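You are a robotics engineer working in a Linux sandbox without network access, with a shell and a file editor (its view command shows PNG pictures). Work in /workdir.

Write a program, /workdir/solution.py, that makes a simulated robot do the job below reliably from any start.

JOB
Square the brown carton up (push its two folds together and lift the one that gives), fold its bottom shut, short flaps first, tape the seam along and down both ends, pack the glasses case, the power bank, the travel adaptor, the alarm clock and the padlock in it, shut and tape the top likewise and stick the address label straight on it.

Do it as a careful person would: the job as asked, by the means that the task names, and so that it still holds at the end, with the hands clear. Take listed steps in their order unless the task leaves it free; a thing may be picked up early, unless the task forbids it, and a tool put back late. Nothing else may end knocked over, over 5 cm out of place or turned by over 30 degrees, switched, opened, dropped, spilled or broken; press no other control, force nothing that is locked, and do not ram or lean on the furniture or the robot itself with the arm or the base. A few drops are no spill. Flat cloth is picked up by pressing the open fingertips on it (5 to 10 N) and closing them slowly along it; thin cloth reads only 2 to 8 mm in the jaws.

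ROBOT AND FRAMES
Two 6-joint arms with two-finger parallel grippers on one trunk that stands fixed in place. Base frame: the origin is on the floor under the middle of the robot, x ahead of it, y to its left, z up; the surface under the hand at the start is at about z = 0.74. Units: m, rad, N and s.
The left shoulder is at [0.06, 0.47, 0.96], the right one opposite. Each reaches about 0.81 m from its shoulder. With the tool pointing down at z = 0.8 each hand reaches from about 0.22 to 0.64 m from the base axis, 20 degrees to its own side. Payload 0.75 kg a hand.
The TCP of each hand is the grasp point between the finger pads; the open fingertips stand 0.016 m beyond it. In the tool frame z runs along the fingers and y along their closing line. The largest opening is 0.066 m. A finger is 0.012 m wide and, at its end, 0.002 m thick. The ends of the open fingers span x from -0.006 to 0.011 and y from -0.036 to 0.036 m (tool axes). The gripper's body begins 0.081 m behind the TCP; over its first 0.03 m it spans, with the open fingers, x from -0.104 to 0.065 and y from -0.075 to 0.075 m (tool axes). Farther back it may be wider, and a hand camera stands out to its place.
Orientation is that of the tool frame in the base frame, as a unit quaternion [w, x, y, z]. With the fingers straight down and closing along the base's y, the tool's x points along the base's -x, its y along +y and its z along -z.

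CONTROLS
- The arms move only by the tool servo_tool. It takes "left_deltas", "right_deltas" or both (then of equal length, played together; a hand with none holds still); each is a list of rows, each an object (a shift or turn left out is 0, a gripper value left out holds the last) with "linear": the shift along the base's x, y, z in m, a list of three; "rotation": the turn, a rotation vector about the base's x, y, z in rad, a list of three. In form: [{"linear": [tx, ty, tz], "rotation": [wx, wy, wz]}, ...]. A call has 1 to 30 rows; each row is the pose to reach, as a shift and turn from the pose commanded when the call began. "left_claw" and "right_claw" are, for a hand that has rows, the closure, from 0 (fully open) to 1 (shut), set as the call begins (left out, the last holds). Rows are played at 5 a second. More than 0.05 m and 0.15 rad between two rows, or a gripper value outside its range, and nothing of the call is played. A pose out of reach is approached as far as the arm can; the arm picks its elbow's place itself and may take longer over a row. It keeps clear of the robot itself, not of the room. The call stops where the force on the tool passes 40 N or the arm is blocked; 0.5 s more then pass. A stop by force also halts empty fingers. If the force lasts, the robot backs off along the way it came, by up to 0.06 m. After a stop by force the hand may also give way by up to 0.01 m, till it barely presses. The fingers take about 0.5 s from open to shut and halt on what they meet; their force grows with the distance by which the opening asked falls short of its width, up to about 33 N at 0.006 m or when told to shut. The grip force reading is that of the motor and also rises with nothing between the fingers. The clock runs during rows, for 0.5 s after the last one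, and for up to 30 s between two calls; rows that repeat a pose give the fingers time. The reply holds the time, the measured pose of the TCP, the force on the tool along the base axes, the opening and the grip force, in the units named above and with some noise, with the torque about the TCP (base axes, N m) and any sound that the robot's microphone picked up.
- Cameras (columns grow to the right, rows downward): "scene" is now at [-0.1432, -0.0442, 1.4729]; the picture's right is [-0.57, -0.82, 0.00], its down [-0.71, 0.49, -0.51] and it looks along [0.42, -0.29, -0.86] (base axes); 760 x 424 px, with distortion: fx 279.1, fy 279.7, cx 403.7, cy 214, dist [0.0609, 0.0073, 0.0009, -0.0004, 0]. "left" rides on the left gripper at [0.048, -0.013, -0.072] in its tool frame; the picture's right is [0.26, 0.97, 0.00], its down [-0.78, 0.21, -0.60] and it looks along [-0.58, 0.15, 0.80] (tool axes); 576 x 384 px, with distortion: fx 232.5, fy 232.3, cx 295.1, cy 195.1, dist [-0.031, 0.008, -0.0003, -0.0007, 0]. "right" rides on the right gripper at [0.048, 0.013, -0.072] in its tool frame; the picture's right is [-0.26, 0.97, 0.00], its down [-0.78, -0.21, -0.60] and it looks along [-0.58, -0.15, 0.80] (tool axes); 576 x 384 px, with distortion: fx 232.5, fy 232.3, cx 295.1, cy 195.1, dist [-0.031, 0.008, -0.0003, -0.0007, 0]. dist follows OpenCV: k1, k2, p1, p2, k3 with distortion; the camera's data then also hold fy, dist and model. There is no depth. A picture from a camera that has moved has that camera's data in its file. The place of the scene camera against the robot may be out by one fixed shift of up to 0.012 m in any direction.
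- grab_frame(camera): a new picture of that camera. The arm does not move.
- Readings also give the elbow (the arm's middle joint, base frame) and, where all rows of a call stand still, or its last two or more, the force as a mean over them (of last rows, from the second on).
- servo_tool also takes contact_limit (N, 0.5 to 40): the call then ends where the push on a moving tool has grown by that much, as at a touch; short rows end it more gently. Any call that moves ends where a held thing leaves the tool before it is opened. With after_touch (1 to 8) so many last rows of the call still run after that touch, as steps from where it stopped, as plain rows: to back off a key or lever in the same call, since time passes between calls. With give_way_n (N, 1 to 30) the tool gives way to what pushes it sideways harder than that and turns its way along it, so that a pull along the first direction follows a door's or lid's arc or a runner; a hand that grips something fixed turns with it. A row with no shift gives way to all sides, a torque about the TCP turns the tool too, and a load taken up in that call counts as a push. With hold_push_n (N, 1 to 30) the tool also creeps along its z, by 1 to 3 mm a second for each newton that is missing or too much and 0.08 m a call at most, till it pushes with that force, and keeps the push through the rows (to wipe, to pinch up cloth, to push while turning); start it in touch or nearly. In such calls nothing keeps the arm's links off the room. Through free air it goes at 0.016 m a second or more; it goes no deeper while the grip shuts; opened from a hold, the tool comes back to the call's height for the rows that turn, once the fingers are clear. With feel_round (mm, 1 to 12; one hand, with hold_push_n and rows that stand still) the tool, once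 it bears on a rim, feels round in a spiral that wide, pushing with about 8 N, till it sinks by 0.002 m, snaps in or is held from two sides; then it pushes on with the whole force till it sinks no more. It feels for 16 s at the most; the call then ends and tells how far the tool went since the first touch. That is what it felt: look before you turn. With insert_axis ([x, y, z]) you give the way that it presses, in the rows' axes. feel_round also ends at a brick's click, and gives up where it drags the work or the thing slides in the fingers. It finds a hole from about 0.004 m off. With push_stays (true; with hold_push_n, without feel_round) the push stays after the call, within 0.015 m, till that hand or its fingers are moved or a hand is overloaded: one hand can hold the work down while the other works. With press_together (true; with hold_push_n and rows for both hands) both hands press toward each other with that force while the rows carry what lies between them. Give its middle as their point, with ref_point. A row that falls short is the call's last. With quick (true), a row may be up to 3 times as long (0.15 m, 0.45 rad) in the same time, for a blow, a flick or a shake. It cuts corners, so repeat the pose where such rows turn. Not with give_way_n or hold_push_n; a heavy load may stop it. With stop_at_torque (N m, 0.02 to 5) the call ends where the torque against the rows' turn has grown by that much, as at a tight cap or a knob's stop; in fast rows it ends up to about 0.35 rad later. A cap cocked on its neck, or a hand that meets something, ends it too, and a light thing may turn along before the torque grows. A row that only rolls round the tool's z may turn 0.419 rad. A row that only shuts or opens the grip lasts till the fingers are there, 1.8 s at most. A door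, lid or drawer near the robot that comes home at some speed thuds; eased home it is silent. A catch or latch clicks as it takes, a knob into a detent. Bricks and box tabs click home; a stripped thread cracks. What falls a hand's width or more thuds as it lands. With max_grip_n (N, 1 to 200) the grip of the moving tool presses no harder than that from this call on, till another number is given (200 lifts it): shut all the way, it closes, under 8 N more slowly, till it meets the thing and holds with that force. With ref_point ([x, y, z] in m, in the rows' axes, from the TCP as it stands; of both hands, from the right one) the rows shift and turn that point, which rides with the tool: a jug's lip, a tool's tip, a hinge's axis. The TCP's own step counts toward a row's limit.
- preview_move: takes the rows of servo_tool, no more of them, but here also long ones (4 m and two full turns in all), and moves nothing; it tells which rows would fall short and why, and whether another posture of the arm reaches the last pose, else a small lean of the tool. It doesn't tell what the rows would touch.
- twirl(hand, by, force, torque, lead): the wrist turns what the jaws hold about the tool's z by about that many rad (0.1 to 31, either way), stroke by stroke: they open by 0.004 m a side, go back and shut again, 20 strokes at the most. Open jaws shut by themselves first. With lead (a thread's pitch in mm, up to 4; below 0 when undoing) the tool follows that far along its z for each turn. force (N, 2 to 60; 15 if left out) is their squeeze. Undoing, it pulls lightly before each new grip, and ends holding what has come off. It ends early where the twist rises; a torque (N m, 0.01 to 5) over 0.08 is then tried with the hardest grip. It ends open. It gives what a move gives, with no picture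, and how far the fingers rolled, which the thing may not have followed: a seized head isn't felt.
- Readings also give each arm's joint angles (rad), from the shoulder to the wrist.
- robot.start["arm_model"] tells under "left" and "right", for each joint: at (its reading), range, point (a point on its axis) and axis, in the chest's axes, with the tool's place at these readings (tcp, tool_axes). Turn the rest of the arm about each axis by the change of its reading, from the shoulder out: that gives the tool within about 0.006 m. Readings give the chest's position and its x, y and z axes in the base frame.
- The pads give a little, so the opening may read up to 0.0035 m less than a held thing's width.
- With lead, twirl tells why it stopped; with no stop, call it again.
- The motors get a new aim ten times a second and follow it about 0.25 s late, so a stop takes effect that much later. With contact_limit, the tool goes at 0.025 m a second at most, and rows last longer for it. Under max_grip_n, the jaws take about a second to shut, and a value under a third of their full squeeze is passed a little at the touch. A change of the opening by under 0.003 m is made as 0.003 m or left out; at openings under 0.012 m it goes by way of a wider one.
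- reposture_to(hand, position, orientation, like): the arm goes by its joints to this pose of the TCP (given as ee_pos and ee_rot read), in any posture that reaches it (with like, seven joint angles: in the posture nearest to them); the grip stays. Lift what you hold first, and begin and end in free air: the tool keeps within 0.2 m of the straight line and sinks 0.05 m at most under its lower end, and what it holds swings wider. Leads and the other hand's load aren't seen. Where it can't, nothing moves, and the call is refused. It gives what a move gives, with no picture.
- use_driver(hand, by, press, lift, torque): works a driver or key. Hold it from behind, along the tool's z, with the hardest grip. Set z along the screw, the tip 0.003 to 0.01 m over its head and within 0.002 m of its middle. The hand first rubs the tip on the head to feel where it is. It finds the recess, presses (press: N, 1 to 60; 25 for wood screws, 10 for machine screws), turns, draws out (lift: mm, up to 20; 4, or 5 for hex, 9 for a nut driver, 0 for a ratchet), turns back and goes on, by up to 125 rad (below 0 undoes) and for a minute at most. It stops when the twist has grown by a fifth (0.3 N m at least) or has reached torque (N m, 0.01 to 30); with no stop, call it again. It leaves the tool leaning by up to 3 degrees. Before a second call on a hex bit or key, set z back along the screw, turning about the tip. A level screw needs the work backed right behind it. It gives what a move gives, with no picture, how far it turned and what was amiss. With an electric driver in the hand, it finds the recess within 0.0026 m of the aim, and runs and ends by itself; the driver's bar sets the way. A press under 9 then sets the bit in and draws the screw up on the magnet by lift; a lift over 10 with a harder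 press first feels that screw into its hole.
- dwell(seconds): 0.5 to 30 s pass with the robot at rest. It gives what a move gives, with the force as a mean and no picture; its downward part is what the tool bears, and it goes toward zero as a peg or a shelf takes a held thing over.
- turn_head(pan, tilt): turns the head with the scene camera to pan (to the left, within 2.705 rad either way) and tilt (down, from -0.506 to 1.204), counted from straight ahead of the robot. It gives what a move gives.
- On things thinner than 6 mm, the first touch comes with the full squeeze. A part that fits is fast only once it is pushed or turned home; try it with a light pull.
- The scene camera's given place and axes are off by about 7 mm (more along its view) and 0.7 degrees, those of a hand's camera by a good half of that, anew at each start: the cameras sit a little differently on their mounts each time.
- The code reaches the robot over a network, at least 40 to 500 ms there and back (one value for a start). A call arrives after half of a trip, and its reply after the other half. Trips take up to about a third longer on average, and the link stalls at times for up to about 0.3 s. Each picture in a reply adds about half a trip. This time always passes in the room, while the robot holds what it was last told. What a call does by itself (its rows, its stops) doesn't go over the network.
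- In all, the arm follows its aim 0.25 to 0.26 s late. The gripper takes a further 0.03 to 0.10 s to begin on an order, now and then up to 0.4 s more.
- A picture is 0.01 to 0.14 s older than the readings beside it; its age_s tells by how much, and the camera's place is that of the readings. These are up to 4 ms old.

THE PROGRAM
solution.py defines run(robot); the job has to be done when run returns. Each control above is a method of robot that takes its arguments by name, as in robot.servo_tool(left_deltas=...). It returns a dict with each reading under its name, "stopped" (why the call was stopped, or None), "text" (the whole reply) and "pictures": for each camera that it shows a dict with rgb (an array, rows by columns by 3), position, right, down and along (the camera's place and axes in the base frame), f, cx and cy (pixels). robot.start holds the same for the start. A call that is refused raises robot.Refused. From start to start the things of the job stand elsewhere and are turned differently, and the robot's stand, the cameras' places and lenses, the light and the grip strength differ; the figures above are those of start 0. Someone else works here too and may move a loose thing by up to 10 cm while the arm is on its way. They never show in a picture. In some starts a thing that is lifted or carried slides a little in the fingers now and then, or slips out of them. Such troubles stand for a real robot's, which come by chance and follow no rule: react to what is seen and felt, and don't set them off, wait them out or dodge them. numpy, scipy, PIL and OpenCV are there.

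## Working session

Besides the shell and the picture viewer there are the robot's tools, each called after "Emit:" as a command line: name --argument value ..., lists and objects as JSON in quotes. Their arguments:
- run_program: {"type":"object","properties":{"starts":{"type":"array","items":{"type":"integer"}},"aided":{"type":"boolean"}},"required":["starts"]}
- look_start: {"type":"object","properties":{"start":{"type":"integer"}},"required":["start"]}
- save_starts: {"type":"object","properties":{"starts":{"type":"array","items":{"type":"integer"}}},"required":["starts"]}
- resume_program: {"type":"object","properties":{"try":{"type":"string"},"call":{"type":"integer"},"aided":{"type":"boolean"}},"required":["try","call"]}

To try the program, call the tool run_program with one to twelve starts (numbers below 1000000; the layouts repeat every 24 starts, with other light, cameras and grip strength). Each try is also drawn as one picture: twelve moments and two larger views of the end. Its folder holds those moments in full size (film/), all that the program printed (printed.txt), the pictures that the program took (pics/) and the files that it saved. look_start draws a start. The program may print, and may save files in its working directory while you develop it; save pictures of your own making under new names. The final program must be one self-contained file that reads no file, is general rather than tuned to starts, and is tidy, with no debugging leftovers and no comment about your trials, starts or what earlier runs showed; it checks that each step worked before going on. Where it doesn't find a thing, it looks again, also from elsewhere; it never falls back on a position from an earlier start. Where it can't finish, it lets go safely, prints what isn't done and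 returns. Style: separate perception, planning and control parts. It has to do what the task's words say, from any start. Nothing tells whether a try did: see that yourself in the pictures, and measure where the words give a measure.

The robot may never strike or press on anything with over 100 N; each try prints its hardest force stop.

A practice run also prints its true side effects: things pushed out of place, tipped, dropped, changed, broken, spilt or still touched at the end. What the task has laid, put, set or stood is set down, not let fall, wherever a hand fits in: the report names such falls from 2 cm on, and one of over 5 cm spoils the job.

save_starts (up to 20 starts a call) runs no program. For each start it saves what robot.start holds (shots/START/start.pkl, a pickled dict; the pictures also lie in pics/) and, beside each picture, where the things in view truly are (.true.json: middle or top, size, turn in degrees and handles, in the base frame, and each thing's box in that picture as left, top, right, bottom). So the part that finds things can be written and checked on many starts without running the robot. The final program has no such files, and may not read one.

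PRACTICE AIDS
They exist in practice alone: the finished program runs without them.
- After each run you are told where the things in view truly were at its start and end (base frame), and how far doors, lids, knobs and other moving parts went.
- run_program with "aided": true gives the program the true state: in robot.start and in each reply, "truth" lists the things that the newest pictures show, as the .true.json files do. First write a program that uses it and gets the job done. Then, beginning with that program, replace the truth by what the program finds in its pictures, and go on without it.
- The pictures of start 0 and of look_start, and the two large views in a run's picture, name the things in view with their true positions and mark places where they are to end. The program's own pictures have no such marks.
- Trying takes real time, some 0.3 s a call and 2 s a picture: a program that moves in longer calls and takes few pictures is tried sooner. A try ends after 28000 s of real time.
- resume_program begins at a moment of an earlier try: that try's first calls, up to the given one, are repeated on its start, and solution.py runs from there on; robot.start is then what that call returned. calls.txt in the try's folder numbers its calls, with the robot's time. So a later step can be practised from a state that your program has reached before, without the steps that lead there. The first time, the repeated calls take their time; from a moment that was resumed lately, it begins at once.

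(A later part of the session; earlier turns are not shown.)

View /workdir/tmp/v.png

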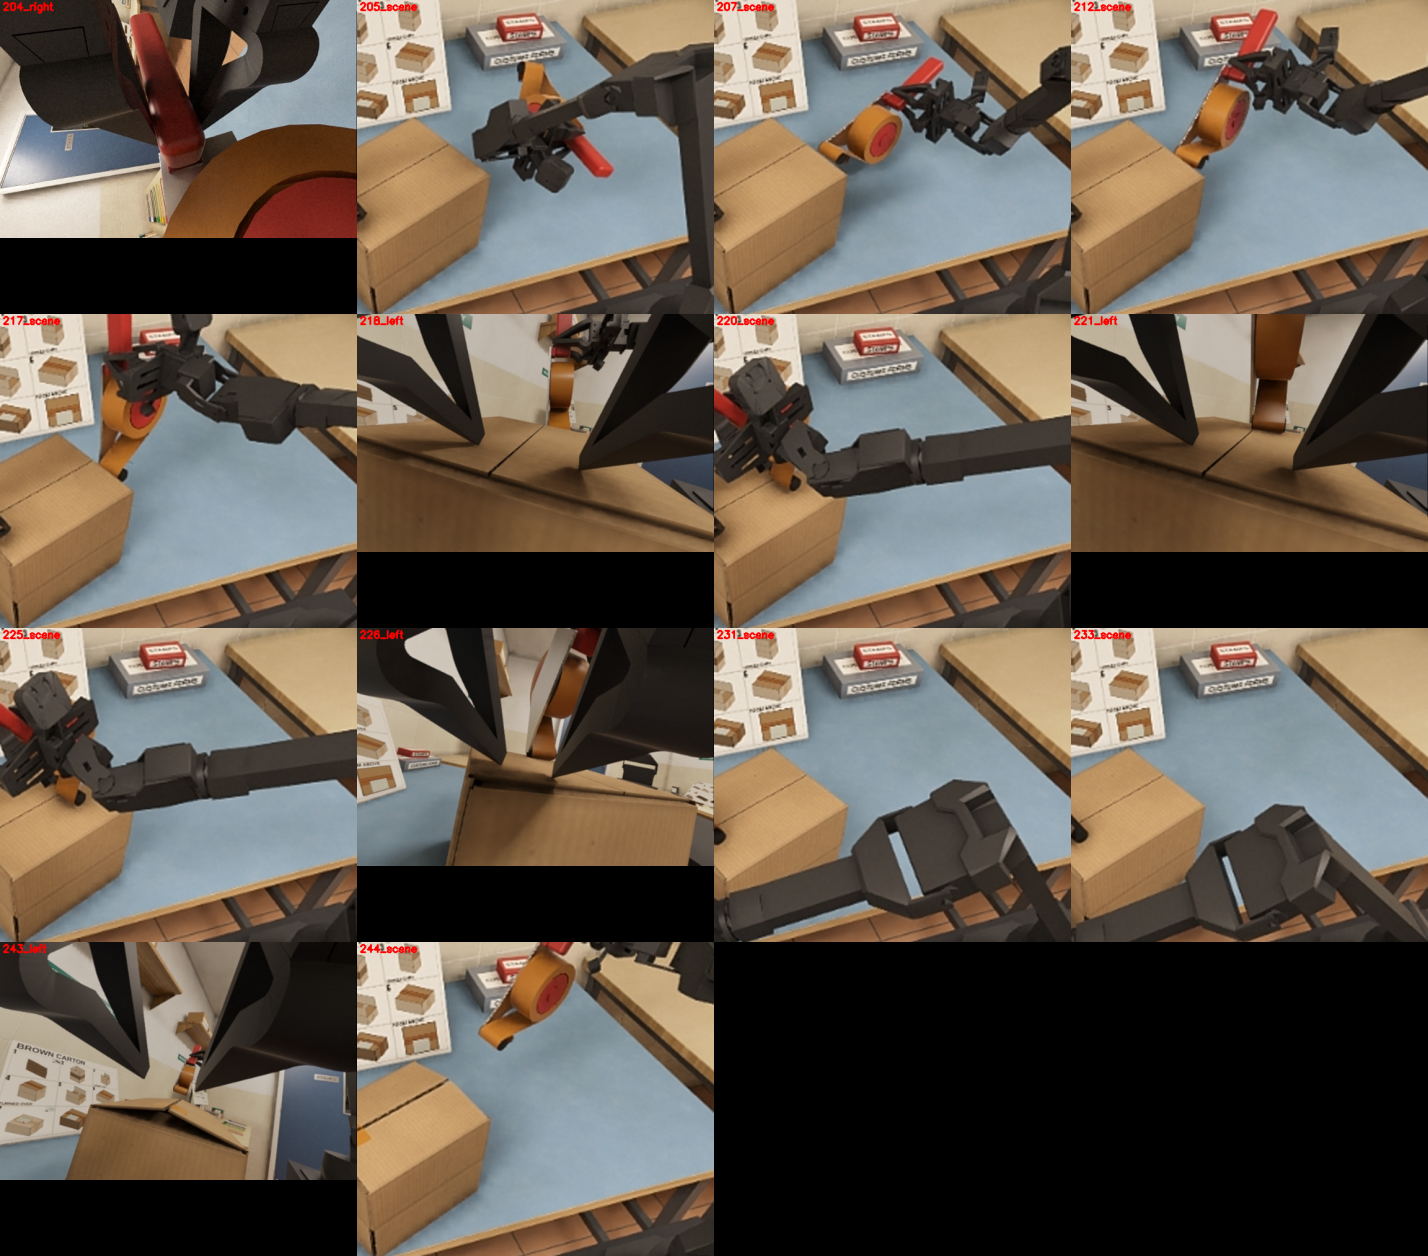

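```bash
cd /workdir; ls; cat solution.py
```

```text
dev
pics
runs
shots
solution.py
start0
tmp
import sys; sys.path.insert(0,'/workdir/dev')
from steps import *
def run(robot):
    b=begin(robot,(44,197)); HL,HR=b.h['left'],b.h['right']
    G=gunpick(b,A(0.511,-0.57,0.769),5)
    t=b.truth.get('red tape gun',{'yaw':5}); x=HR.R@G.R.T[:,0]; dl=np.degrees(np.arctan2(x[1],x[0]))-t['yaw']; print('lean',dl)
    G=Gun(lean=dl,roll=180)
    tape(b,G,A(0.4385,-0.1735,0.9363),23)
```

```bash
cd /workdir; cat dev/lib.py; cat dev/gun.py; cat dev/steps.py
```

```text
import numpy as np, pickle, os, time, json, cv2
from scipy.spatial.transform import Rotation as Rot
np.set_printoptions(precision=4,suppress=True,linewidth=160)
A=lambda *v: np.array(v,float)
def unit(v): v=np.asarray(v,float); return v/np.linalg.norm(v)
def rv(v): return Rot.from_rotvec(v).as_matrix()
def Rx(a): return rv([a,0,0])
def Ry(a): return rv([0,a,0])
def Rz(a): return rv([0,0,a])
def logR(R): return Rot.from_matrix(R).as_rotvec()
def q_of(R):
    x,y,z,w=Rot.from_matrix(R).as_quat(); return [float(w),float(x),float(y),float(z)]
def R_of(q): return Rot.from_quat([q[1],q[2],q[3],q[0]]).as_matrix()
def frame(z,yhint):
    z=unit(z); y=np.array(yhint,float); y=unit(y-z*(y@z))
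    return np.column_stack([np.cross(y,z),y,z])
def framex(z,xhint):
    z=unit(z); x=np.array(xhint,float); x=unit(x-z*(x@z))
    return np.column_stack([x,np.cross(z,x),z])
D=np.radians
SH={'left':A(0.06,0.47,0.96),'right':A(0.06,-0.47,0.96)}
SG={'left':A(-1,1,1,-1,1,-1),'right':A(1,1,1,1,1,1)}
LO=A(-3.05433,-1.81514,0.03491,-3.05433,-1.8326,-3.05433); HI=A(3.05433,1.22173,3.10669,3.05433,2.19911,3.05433)
LT=0.1997
def fk(h,q,full=False):
    q=np.asarray(q)*SG[h]
    R1=Rz(q[0]); R2=R1@Ry(q[1]); e=SH[h]+R2@A(0.0596,0,0.3); R3=R2@Ry(q[2]); w=e+R3@A(0,0,0.3)
    R4=R3@Rz(q[3]); R5=R4@Ry(q[4]); R=R5@Rz(q[5]); p=w+R@A(0,0,LT)
    if full: return p,R,e,w,[R1,R2,R3,R4,R5]
    return p,R
def ik(h,p,R):
    "all in-range solutions"
    w=p-R[:,2]*LT-SH[h]; q0=np.arctan2(w[1],w[0]); r=np.hypot(w[0],w[1]); d=np.hypot(r,w[2])
    L1=np.hypot(0.0596,0.3); a=np.arctan2(0.0596,0.3)
    c=(d*d-L1*L1-0.09)/(2*L1*0.3)
    if abs(c)>1: return []
    b=np.arccos(c); q2=b+a; q1=np.arctan2(r,w[2])-np.arctan2(0.3*np.sin(b),L1+0.3*np.cos(b))-a
    M=(Rz(q0)@Ry(q1+q2)).T@R
    out=[]
    for s in (1,-1):
        q4=s*np.arccos(np.clip(M[2,2],-1,1)); q3=np.arctan2(s*M[1,2],s*M[0,2]); q5=np.arctan2(s*M[2,1],-s*M[2,0])
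        q=A(q0,q1,q2,q3,q4,q5)*SG[h]
        if np.all(q>LO) and np.all(q<HI): out.append(q)
    return out
def q7(q): return [float(x) for x in (q[0],q[1],0,q[2],q[3],q[4],q[5])]
def q6(q): return A(q[0],q[1],q[3],q[4],q[5],q[6])
def jaxes(h,q):
    p,R,e,w,Rs=fk(h,q,True); s=SG[h]
    ax=[A(0,0,1),Rs[0][:,1],Rs[1][:,1],Rs[2][:,2],Rs[3][:,1],R[:,2]]; pt=[SH[h],SH[h],e,w,w,w]
    return p,R,e,w,np.array([a*x for a,x in zip(ax,s)]),np.array(pt)
def gtorque(h,q,load=None):
    p,R,e,w,ax,pt=jaxes(h,q)
    ms=[(0.8,SH[h]+(e-SH[h])*0.7,2),(0.32,e+(w-e)*0.35,3),(0.41,e+(w-e)*0.83,4),(0.115,w+R[:,2]*0.047,5),(0.55,w+R@A(-0.012,0,0.1),6)]
    if load: ms.append((load[0],p+R@load[1],6))
    t=np.zeros(6)
    for m,c,n in ms: t[:n]+=(np.cross(c-pt[:n],A(0,0,-9.81*m))*ax[:n]).sum(1)
    return t
SAG=A(0.011,0.003,0.0026,0.013,0.013,0.03); COMP=A(0.011,0.0038,0.0044,0.013,0.013,0.096)
def near(h,p,R,q):
    s=ik(h,p,R)
    if not s: raise ValueError(f'no ik {h} {p} {R[:,2]}')
    return min(s,key=lambda x:np.abs(x-q).sum())
def branch(k,poses,q0):
    best=[]
    for q in ik(k,*poses[0]):
        qq=q; m=9
        for (p0,R0),(p1,R1) in zip(poses,poses[1:]):
            for f in np.linspace(0,1,9)[1:]:
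                S=ik(k,p0+f*(p1-p0),rv(f*logR(R1@R0.T))@R0)
                q2=min(S,key=lambda x:np.abs(x-qq).sum()) if S else qq+9
                m=min(m,(q2-LO).min(),(HI-q2).min(),1.2-np.abs(q2-qq).max()); qq=q2
        best.append((min(m,0.15)-0.001*np.abs(q-q0).sum(),q))
    if not best: raise ValueError(f'no ik {k} {poses[0]}')
    m,q=max(best,key=lambda x:x[0])
    if m<0: import sys; sys.stderr.write(f'no clean branch {k} {m}\n')
    return q
OFF14={'right':D([-1.38,-0.1,0.1,4.5,-0.42,-0.15]),'left':D([-0.05,0.05,-0.35,-0.34,0.67,-2.4])}
MOUNT14={'right':np.r_[D([-0.41,-0.37,0.13]),0.0047,0.0001,-0.0033],'left':np.r_[D([-0.14,-0.25,0.33]),0,-0.0003,0.0044]}
class Hand: pass
class Bot:
    def __init__(s,robot,state=None):
        s.r=robot; s.h={k:Hand() for k in SH}; s.n=0; s.truth={}; s.log=[]; s.clock=0; s.vars={}
        for k in SH: s.h[k].off=OFF14[k]
        if state: s.load(state)
        else:
            s.take(robot.start)
            for k,h in s.h.items():
                h.cp,h.cR=h.rp.copy(),h.rR.copy(); h.dp,h.dR=h.p,h.R; h.dq=h.q+h.off; h.dir=np.zeros(6); h.load=None
    def load(s,state):
        d=pickle.load(open(state,'rb')); s.n=d['n']; s.truth=d['truth']; s.vars=d['vars']; s.clock=d['clock']
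        for k in SH: s.h[k].__dict__.update(d[k])
    def save(s):
        os.makedirs('st',exist_ok=True)
        pickle.dump({'n':s.n,'truth':s.truth,'vars':s.vars,'clock':s.clock,**{k:s.h[k].__dict__ for k in SH}},open(f'st/{s.n}.pkl','wb'))
    def take(s,r):
        for t in r.get('truth',[]): s.truth[t['name']]=dict(t,n=s.n)
        s.last=r
        if 'left_ee_pos' not in r: return
        s.clock=r['clock']
        for k,h in s.h.items():
            h.q=q6(r[k+'_joint angles']); h.rp=A(*r[k+'_ee_pos']); h.rR=R_of(r[k+'_ee_rot']); p0,R0=fk(k,h.q); h.p,h.R=fk(k,h.q+h.off); h.p=h.p+h.rp-p0; h.f=A(*r[k+'_wrist_force']); h.t=A(*r[k+'_ft_torque'])
            h.open=r[k+'_opening']; h.grip=r[k+'_gripper_force']
    def call(s,name,**kw):
        s.n+=1
        try: r=getattr(s.r,name)(**kw)
        except s.r.Refused as e:
            print('REFUSED',name,e); s.save(); raise
        s.take(r); return r
    def show(s,hs,tag=''):
        for k in hs:
            h=s.h[k]; print(f'[{s.n} t={s.clock}] {tag} {k[0]} p={h.p.round(3)} err={((h.p-h.dp)*1000).round(1)} rerr={np.degrees(logR(h.R@h.dR.T)).round(1)} f={h.f} op={h.open} g={h.grip}'+(f' STOP {s.last["stopped"]}' if s.last.get('stopped') else ''))
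        for l in s.last['text'].split('\n'):
            if not l.startswith(('stops so far','clock','left_','right_','chest','head','left joints','right joints')): print('   >>',l)
    def aim(s,k,p,R,q=None):
        h=s.h[k]; q=near(k,p,R,h.dq) if q is None else q
        h.dir=np.clip(h.dir+(q-h.dq)/0.003,-1,1); h.dq=q; h.dp,h.dR=p,R
        g=gtorque(k,q,h.load); fr=A(2,5+1.3*abs(g[1]),3+1.3*abs(g[2]),3,3,3)*1e-3*0.85
        g0=gtorque(k,q); qc=q-h.off-SAG*g0-COMP*(g-g0)+fr*h.dir
        F=getattr(h,'F',None)
        if F is not None:
            h.Fn=getattr(h,'Fn',np.zeros(3)); d=F-h.Fn; h.Fn=h.Fn+d*min(1,getattr(h,'Frate',2.5)/(np.linalg.norm(d)+1e-9))
            _,_,_,_,ax,pt=jaxes(k,q); qc=qc+COMP*(np.cross(p+R@getattr(h,'Fat',np.zeros(3))-pt,h.Fn)*ax).sum(1)
        return qc
    def jump(s,k,p,R,like=None,then=[]):
        p=A(*p); h=s.h[k]
        if then: like=branch(k,[(p,R)]+then,h.dq)
        qc=s.aim(k,p,R,like); cp,cR=fk(k,qc)
        r=s.call('reposture_to',hand=k,position=cp.tolist(),orientation=q_of(cR),like=q7(qc))
        h.cp,h.cR=cp,cR; s.show([k],'jump'); s.save(); return r
    def glide(s,k,p,R,like=None,then=[],v=0.15,w=0.6):
        h=s.h[k]; q=branch(k,[(p,R)]+then,h.dq) if then else near(k,p,R,h.dq if like is None else like); q0=h.dq
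        P=[fk(k,q0+t*(q-q0)) for t in np.linspace(0,1,41)]
        T=max(max(np.linalg.norm(a[0]-c[0])/v,np.linalg.norm(logR(a[1]@c[1].T))/w) for a,c in zip(P,P[1:]))*40
        n=int(np.ceil(max(T,np.abs(q-q0).max()/0.8)/0.2))
        r=s.rows({k:[fk(k,q0+t*(q-q0)) for t in np.linspace(0,1,n+1)[1:]]}); print('   glide dq',np.degrees(h.q+h.off-q).round(1)); return r
    def rows(s,paths,claw={},quiet=False,**kw):
        "paths: hand -> list of poses (one per row)"
        n=max(len(v) for v in paths.values())
        for i in range(0,n,30):
            a=dict(kw)
            for k,v in paths.items():
                h=s.h[k]; v=[fk(k,s.aim(k,A(*p),R)) for p,R in (v+[v[-1]]*(n-len(v)))[i:i+30]]
                a[k+'_deltas']=[{'linear':(p-h.cp).tolist(),'rotation':logR(R@h.cR.T).tolist()} for p,R in v]
                if k in claw and i==0: a[k+'_claw']=float(claw[k])
                h.np_,h.nR=v[-1]
            r=s.call('servo_tool',**a)
            for k in paths: h=s.h[k]; h.cp,h.cR=A(*h.np_),h.nR
            if not quiet or r['stopped']: s.show(paths,'rows')
            if r['stopped']:
                for k in paths:
                    h=s.h[k]; h.dp,h.dR,h.dq=h.p,h.R,h.q+h.off; h.dir=np.zeros(6); h.cp,h.cR=h.rp,h.rR; h.Fn=np.zeros(3)
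            s.save()
            if r['stopped']: break
        return r
    def move(s,left=None,right=None,v=0.15,w=0.6,claw={},**kw):
        "each hand: a pose or list of way poses; (p,None) keeps the turn"
        W={k:(x if isinstance(x,list) else [x]) for k,x in (('left',left),('right',right)) if x is not None}
        m=max(len(x) for x in W.values()); cur={k:(s.h[k].dp,s.h[k].dR) for k in W}
        dense={k:[cur[k]] for k in W}; T=[0]
        for j in range(m):
            t=1e-4
            for k in W:
                p,R=W[k][min(j,len(W[k])-1)]; p0,R0=dense[k][-1]
                p=p0 if p is None else A(*p); R=R0 if R is None else R
                dense[k].append((p,R)); t=max(t,np.linalg.norm(p-p0)/v,np.linalg.norm(logR(R@R0.T))/w)
            T.append(T[-1]+t)
        n=max(1,int(np.ceil(T[-1]/0.2))); paths={k:[] for k in W}
        for t in np.linspace(0,T[-1],n+1)[1:]:
            j=min(np.searchsorted(T,t),m); f=(t-T[j-1])/(T[j]-T[j-1])
            for k in W:
                (p0,R0),(p1,R1)=dense[k][j-1],dense[k][j]
                paths[k].append((p0+f*(p1-p0),rv(f*logR(R1@R0.T))@R0))
        return s.rows(paths,claw,**kw)
    def grip(s,k,c,n=3,**kw):
        h=s.h[k]; return s.rows({k:[(h.dp,h.dR)]*n},{k:c},**kw)
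    def pic(s,c,tag=None):
        r=s.call('grab_frame',camera=c); s.save(); p=dict(r['pictures'][c])
        if c in SH:
            h=s.h[c]; p0,R0=fk(c,h.q); p1,R1=fk(c,h.q+h.off); m=MOUNT14[c]; Q=R1@rv(m[:3])@R0.T; p['raw']={a:p[a] for a in('position','right','down','along')}
            p['position']=p1+R1@(R0.T@(p['position']-p0)+m[3:])
            for a in('right','down','along'): p[a]=Q@p[a]
        os.makedirs('my',exist_ok=True)
        name=f'my/{s.n:03d}_{c}'+(f'_{tag}' if tag else '')
        cv2.imwrite(name+'.png',p['rgb'][:,:,::-1]); pickle.dump({'pic':p,'truth':r.get('truth'),'hands':{k:dict(s.h[k].__dict__) for k in SH}},open(name+'.pkl','wb'))
        return p
    def head(s,pan,tilt):
        s.call('turn_head',pan=pan,tilt=tilt); s.save()
    def wait(s,t):
        s.call('dwell',seconds=t); s.save()
    def carton(s,*only):
        out=[]; o2=[]
        for n,t in s.truth.items():
            if t['n']!=s.n: continue
            if 'now' in t: out.append(f"{n.replace('brown carton ','').replace(' flap','').replace(' wall','').replace(' bottom','B').replace(' top','T')}={t['now']:g}")
            elif n=='brown carton' or any(o in n for o in only) or ('tape' in n and 'gun' not in n): o2.append(f"{n.split()[-1]} {t.get('centre',t.get('top'))} yaw {t.get('yaw')} tilt {t.get('tilt')}")
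        print('    T',' '.join(sorted(out)),'|','; '.join(o2))
    def see(s,c='scene',*only):
        s.pic(c); s.carton(*only)
def project(pic,P):
    P=np.atleast_2d(P)-pic['position']; x=P@pic['right']; y=P@pic['down']; z=P@pic['along']; x=x/z; y=y/z
    k1,k2,p1,p2,k3=pic['dist']; r2=x*x+y*y; g=1+k1*r2+k2*r2*r2+k3*r2**3
    return np.stack([pic['cx']+pic['f']*(x*g+2*p1*x*y+p2*(r2+2*x*x)),pic['cy']+pic['fy']*(y*g+p1*(r2+2*y*y)+2*p2*x*y)],1)
def rays(pic,uv):
    K=np.array([[pic['f'],0,pic['cx']],[0,pic['fy'],pic['cy']],[0,0,1]])
    n=cv2.undistortPoints(np.asarray(uv,float).reshape(-1,1,2),K,np.asarray(pic['dist'],float)).reshape(-1,2)
    return n[:,:1]*pic['right']+n[:,1:]*pic['down']+pic['along']
def onz(pic,uv,z):
    d=rays(pic,uv); return pic['position']+d*((z-pic['position'][2])/d[:,2])[:,None]
def planeview(pic,o,ex,ey,rx,ry,res=0.0005,grid=0.02):
    xs=np.arange(rx[0],rx[1],res); ys=np.arange(ry[0],ry[1],res); X,Y=np.meshgrid(xs,ys)
    uv=project(pic,o+X.reshape(-1,1)*ex+Y.reshape(-1,1)*ey).astype(np.float32).reshape(*X.shape,2)
    im=cv2.remap(np.ascontiguousarray(pic['rgb'][:,:,::-1]),uv[...,0],uv[...,1],cv2.INTER_CUBIC)
    if grid:
        g=im.copy()
        for v in np.arange(np.ceil(rx[0]/grid),rx[1]/grid)*grid:
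            u=int(round((v-rx[0])/res)); cv2.line(g,(u,0),(u,im.shape[0]),(0,255,255),1); cv2.putText(im,f'{v*100:.0f}',(u+2,10),0,0.38,(0,0,255),1)
        for v in np.arange(np.ceil(ry[0]/grid),ry[1]/grid)*grid:
            u=int(round((v-ry[0])/res)); cv2.line(g,(0,u),(im.shape[1],u),(0,255,255),1); cv2.putText(im,f'{v*100:.0f}',(0,u-2),0,0.38,(0,0,255),1)
        im=cv2.addWeighted(im,0.75,g,0.25,0)
    return im

def begin(robot,state=None):
    import sys,glob
    sys.stdout=open('log.txt','w',buffering=1)
    if state: state=glob.glob(f'/workdir/runs/{state[0]:03d}_*/st/{state[1]}.pkl')[0]
    return Bot(robot,state)
DOWN=frame([0,0,-1],[0,1,0])
TIP=A(0.0037,0,0.016); Z=A(0,0,1)
def at(p,R,t=TIP): return (p-R@t,R)
def aimz(head,pitch): return A(np.cos(D(head))*np.cos(D(pitch)),np.sin(D(head))*np.cos(D(pitch)),-np.sin(D(pitch)))
def tool(head,pitch,roll=0):
    "z heading/pitch below horizontal; roll 0: closing axis level, D405 up"
    return Rz(D(head))@Ry(D(90+pitch))@Rz(D(roll))
def boxpose(b,z):
    t=b.truth['brown carton']; w=t['yaw']+90
    Y=Rz(D(w)); c=A(*t['centre'])+Y[:,0]*0.0995; c[2]=z; return c,w
from lib import *
RHO=A(0.143,-0.048,0)
class Gun:
    def __init__(s,g=A(-0.05,-0.017,-0.007),lean=10,roll=0): s.g=g; s.R=tool(0,90-lean,roll)
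    def hand(s,pt,Q,ref=RHO): return (pt+Q@(s.g-ref),Q@s.R)
def Qt(Y,th):
    W,U=Y[:,0],Y[:,1]; x=np.sin(D(th))*U-np.cos(D(th))*Z; return np.column_stack([x,np.cross(-W,x),-W])
def drawgun(pic,p,R,G):
    im=np.ascontiguousarray(pic['rgb'][:,:,::-1]); Q=R@G.R.T; P=p-Q@G.g; t=np.linspace(0,2*np.pi,60)
    def poly(L,c): cv2.polylines(im,[np.int32(project(pic,P+np.array(L)@Q.T)*16)],True,c,1,cv2.LINE_AA,4)
    for c,r in(((0.040,0.011),0.053),((0.143,-0.048),0.012)):
        poly([(c[0]+r*np.cos(a),c[1]+r*np.sin(a),0.026) for a in t],(0,255,0))
    return im
from gun import *
def close(b,ztop,pose=None):
    HL,HR=b.h['left'],b.h['right']; S={}
    def look():
        b.see(); c,w=pose(b) if pose else boxpose(b,ztop); Y=Rz(D(w)); S.update(c=c,Y=Y,W=Y[:,0],U=Y[:,1]); print(c,w); return c,Y,Y[:,0],Y[:,1]
    c,Y,W,U=look()
    def flap(sg,a,r,out=0):
        a=D(a); return c+U*sg*0.1267-Z*0.0035+r*(-sg*np.sin(a)*U+np.cos(a)*Z)+(0.0018+out)*(sg*np.cos(a)*U+np.sin(a)*Z)
    def ns(sg,a): a=D(a); return -(sg*np.cos(a)*U+np.sin(a)*Z)
    def P(sg,a,out=0): return at(flap(sg,a,0.06,out+0.003),Y@tool(-90*sg,np.interp(a,(0,90,125),(35,45,53)),0))
    b.jump('left',*P(1,0,0.04),then=[P(1,122)]); b.jump('right',*P(-1,0,0.04),then=[P(-1,122)])
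    b.move(left=P(1,0),right=P(-1,0),v=0.05)
    for a in (8,20,40,60,80,100,122):
        HL.F=ns(1,a)*6; HR.F=ns(-1,a)*6; b.move(left=P(1,a),right=P(-1,a),v=0.05)
    b.wait(5); b.see(); HL.F=HR.F=Z*0
    b.move(left=[P(1,95),P(1,70),P(1,70,0.03)],right=[P(-1,95),P(-1,70),P(-1,70,0.03)],v=0.06)
    b.move(left=(HL.dp+Z*0.03+U*0.11,None),right=(HR.dp+Z*0.08,None),claw={'left':0.4},v=0.08)
    c,Y,W,U=look()
    def FK(h): return at(c-W*0.005+Z*(h-0.0017),Y@tool(0,76,0))
    b.jump('right',*FK(0.11),then=[FK(0)]); b.move(right=FK(0.045),v=0.06); b.pic('right'); HR.F=-Z*5; b.move(right=FK(-0.008),v=0.03); b.pic('right')
    c,Y,W,U=look()
    def lf(sg,a,r,out): a=D(a); return c+W*sg*0.0995+r*(-sg*np.sin(a)*W+np.cos(a)*Z)+(0.0018+out)*(sg*np.cos(a)*W+np.sin(a)*Z)
    def nf(sg,a): a=D(a); return -(sg*np.cos(a)*W+np.sin(a)*Z)
    def FL(sg,a,u=0.10): return at(lf(sg,a,0.08,-0.0017)+U*(u+0.003),rv(-U*sg*D(a))@Y@tool(-90,15,0))
    def FF(sg,a,t): return nf(sg,a)*6+(sg*np.sin(D(a))*W-np.cos(D(a))*Z)*t*np.cos(D(a))
    def pinch(sg):
        b.jump('left',*FL(sg,0,0.165),then=[FL(sg,0),FL(sg,40),FL(sg,78)]); b.move(left=FL(sg,0,0.15),claw={'left':0.4}); b.move(left=FL(sg,0),v=0.05)
        b.grip('left',1,6,max_grip_n=20)
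    pinch(1)
    for a in (10,22,35,48): HL.F=FF(1,a,9); b.move(left=FL(1,a),v=0.03)
    HR.F=Z*0; b.move(right=[(HR.dp+Z*0.05,None),(HR.dp+Z*0.14-W*0.03,None),(HR.dp+Z*0.14-W*0.03-U*0.1,None)],v=0.08); b.see()
    HL.F=FF(1,78,8); b.move(left=[FL(1,64),FL(1,78)],v=0.03); b.wait(4)
    HL.F=nf(1,78)*3; b.grip('left',0.75,3); HL.F=Z*0; b.move(left=[FL(1,60),FL(1,45),FL(1,45,0.165)],v=0.05); c,Y,W,U=look()
    pinch(-1); HL.F=-Z*12; b.grip('left',1,4)
    for a in (10,22,35,55,78): HL.F=FF(-1,a,13); b.move(left=FL(-1,a),v=0.03)
    c,Y,W,U=look()
    def FR(a,out=0): return at(lf(-1,a,0.06,out+0.003)-U*0.02,Y@tool(0,60,0))
    p,R=FR(78,0.05); b.jump('right',p+Z*0.04,R,then=[FR(90)]); b.move(right=[(p,R),FR(78)],v=0.06); HR.F=nf(-1,78)*5; b.grip('right',0,3)
    HL.F=Z*0; b.grip('left',0.75,3); b.move(left=FL(-1,78,0.17),v=0.05)
    HR.F=-Z*15; b.move(right=FR(90),v=0.015); c,Y,W,U=look()
    def HS(a,out=0): return at(lf(1,a,np.interp(a,(40,90),(0.075,0.066)),out+0.003)+U*0.09-W*0.0335,Y@tool(-90,45,0))
    p,R=HS(37,0.025); b.jump('left',p+U*0.06+Z*0.02,R,then=[HS(90)]); b.move(left=(p,R),claw={'left':0}); b.move(left=HS(37),v=0.04)
    for a in (55,72,90): HL.F=nf(1,a)*6-Z*1.5; b.move(left=HS(a),v=0.04)
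    HL.F=-Z*20; b.grip('left',0,6); HR.F=Z*0; b.move(right=(HR.dp+Z*0.1-W*0.05,None),v=0.06); look()
    b.jump('right',A(0.4,-0.55,0.98),DOWN)
def gunpick(b,P,yaw):
    HR=b.h['right']; Q=Rz(D(yaw)); G=Gun(lean=0,roll=180); O=np.zeros(3)
    p,R=G.hand(P,Q@Rx(D(-7)),O); p=G.hand(P,Q,O)[0]
    q=[q for q in ik('right',p+Z*0.07,R) if q[4]<0][0]
    b.jump('right',p+Z*0.14,R,like=near('right',p+Z*0.14,R,q))
    b.move(right=(p+Z*0.05,R),claw={'right':0}); b.move(right=(p,R),v=0.05); b.grip('right',1,6,max_grip_n=200)
    pv=A(0.04,0.057,-0.026); pw=P+Q@pv-Z*0.002
    HR.load=(0.1,G.R.T@(A(0.03,0,0)-G.g))
    b.move(right=[G.hand(pw,Q@Rx(-D(a)),pv) for a in (15,30,45,60,75)],w=0.4)
    HR.load=(0.37,G.R.T@(A(0.03,0,0)-G.g)); b.move(right=(HR.dp+Z*0.1,None),v=0.1); b.pic('right'); b.see('scene','gun')
    return G
def tape(b,G,c,w,N=7,th0=70,th1=-62):
    HL,HR=b.h['left'],b.h['right']; Y=Rz(D(w)); W,U=Y[:,0],Y[:,1]; RH=G.R.T@(RHO-G.g); HR.Fat=RH; off=np.zeros(3)
    def T(u,z,th): return G.hand(c+off+U*u+Z*z,Qt(Y,th))
    def where(): r=HR.p+HR.R@RH-c; print('      roller u,w,z',(A(r@U,r@W,r[2])*1000).round(0),'tz',round(HR.t@HR.R[:,2],2)); return r
    def go(u,z,th,F,v=0.04,L=None):
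        HR.F=F
        if L is None: b.move(right=T(u,z,th),v=v)
        else: HL.F=L; b.move(right=T(u,z,th),left=(None,None),v=v)
        return where()
    p,R=T(-0.19,-0.055,th0); b.move(right=[(p-U*0.02,Rz(D(-45))@R),(p,R)],v=0.1,w=0.5); where(); b.see('scene','gun')
    go(-0.15,-0.055,th0,Z*0); go(-0.1405,-0.055,th0,U*N,0.01,-Z*20-U*3); r=go(-0.1405,-0.054,th0,U*N,0.002); off+=U*(r@U+0.1405)
    go(-0.1405,-0.005,55,U*N+Z*1.5); b.see('scene','gun')
    go(-0.139,0.008,45,U*N*0.8+Z*1.5); go(-0.13,0.014,35,U*3-Z*2,L=-Z*20); go(-0.12,0.012,25,U*1.5-Z*N); r=go(-0.09,0.012,10,U*1.5-Z*N); off+=Z*(r[2]-0.012); b.see('scene','gun'); b.pic('left')
    go(0.02,0.012,-15,U*1.5-Z*N); b.see('scene','gun'); b.pic('left')
    HL.F=Z*0; b.grip('left',0,8)
    p,R=at(c+U*0.10+W*0.072+Z*0.002,Y@tool(-122,35,0))
    b.move(left=[(HL.dp+Z*0.025+U*0.01,None),(p+Z*0.02,R),(p,R)],claw={'left':0.5},v=0.06); HL.F=-Z*24; b.grip('left',0.5,10); b.see('scene','gun'); b.pic('left')
    go(0.12,0.012,-38,U*1.5-Z*N); go(0.134,0.011,-45,U*2-Z*N*0.8); go(0.142,0.002,-52,U*0-Z*3); go(0.1405,-0.008,-58,-U*N-Z*1.5,0.015,-Z*24+U*4); b.see('scene','gun')
    go(0.1405,-0.055,th1,-U*N-Z*1.5); b.see('scene','gun')
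    for th in range(th1+10,-15,10):
        go(0.1405,-0.057,th,-U*3,0.06,-Z*24+U*2)
        if 'snap' in b.last['text']: break
    go(0.175,-0.05,th,Z*0,L=-Z*20); b.move(right=[T(0.175,0.06,-35),T(-0.1,0.08,0),T(-0.25,0.08,30)],v=0.12); HL.F=Z*0; b.grip('left',0.5,8)
    b.move(left=[(HL.dp+Z*0.04+U*0.03,None),(c+U*0.23+Z*0.06,Y@tool(-90,25,0))]); b.pic('left'); b.see('scene','gun')
```

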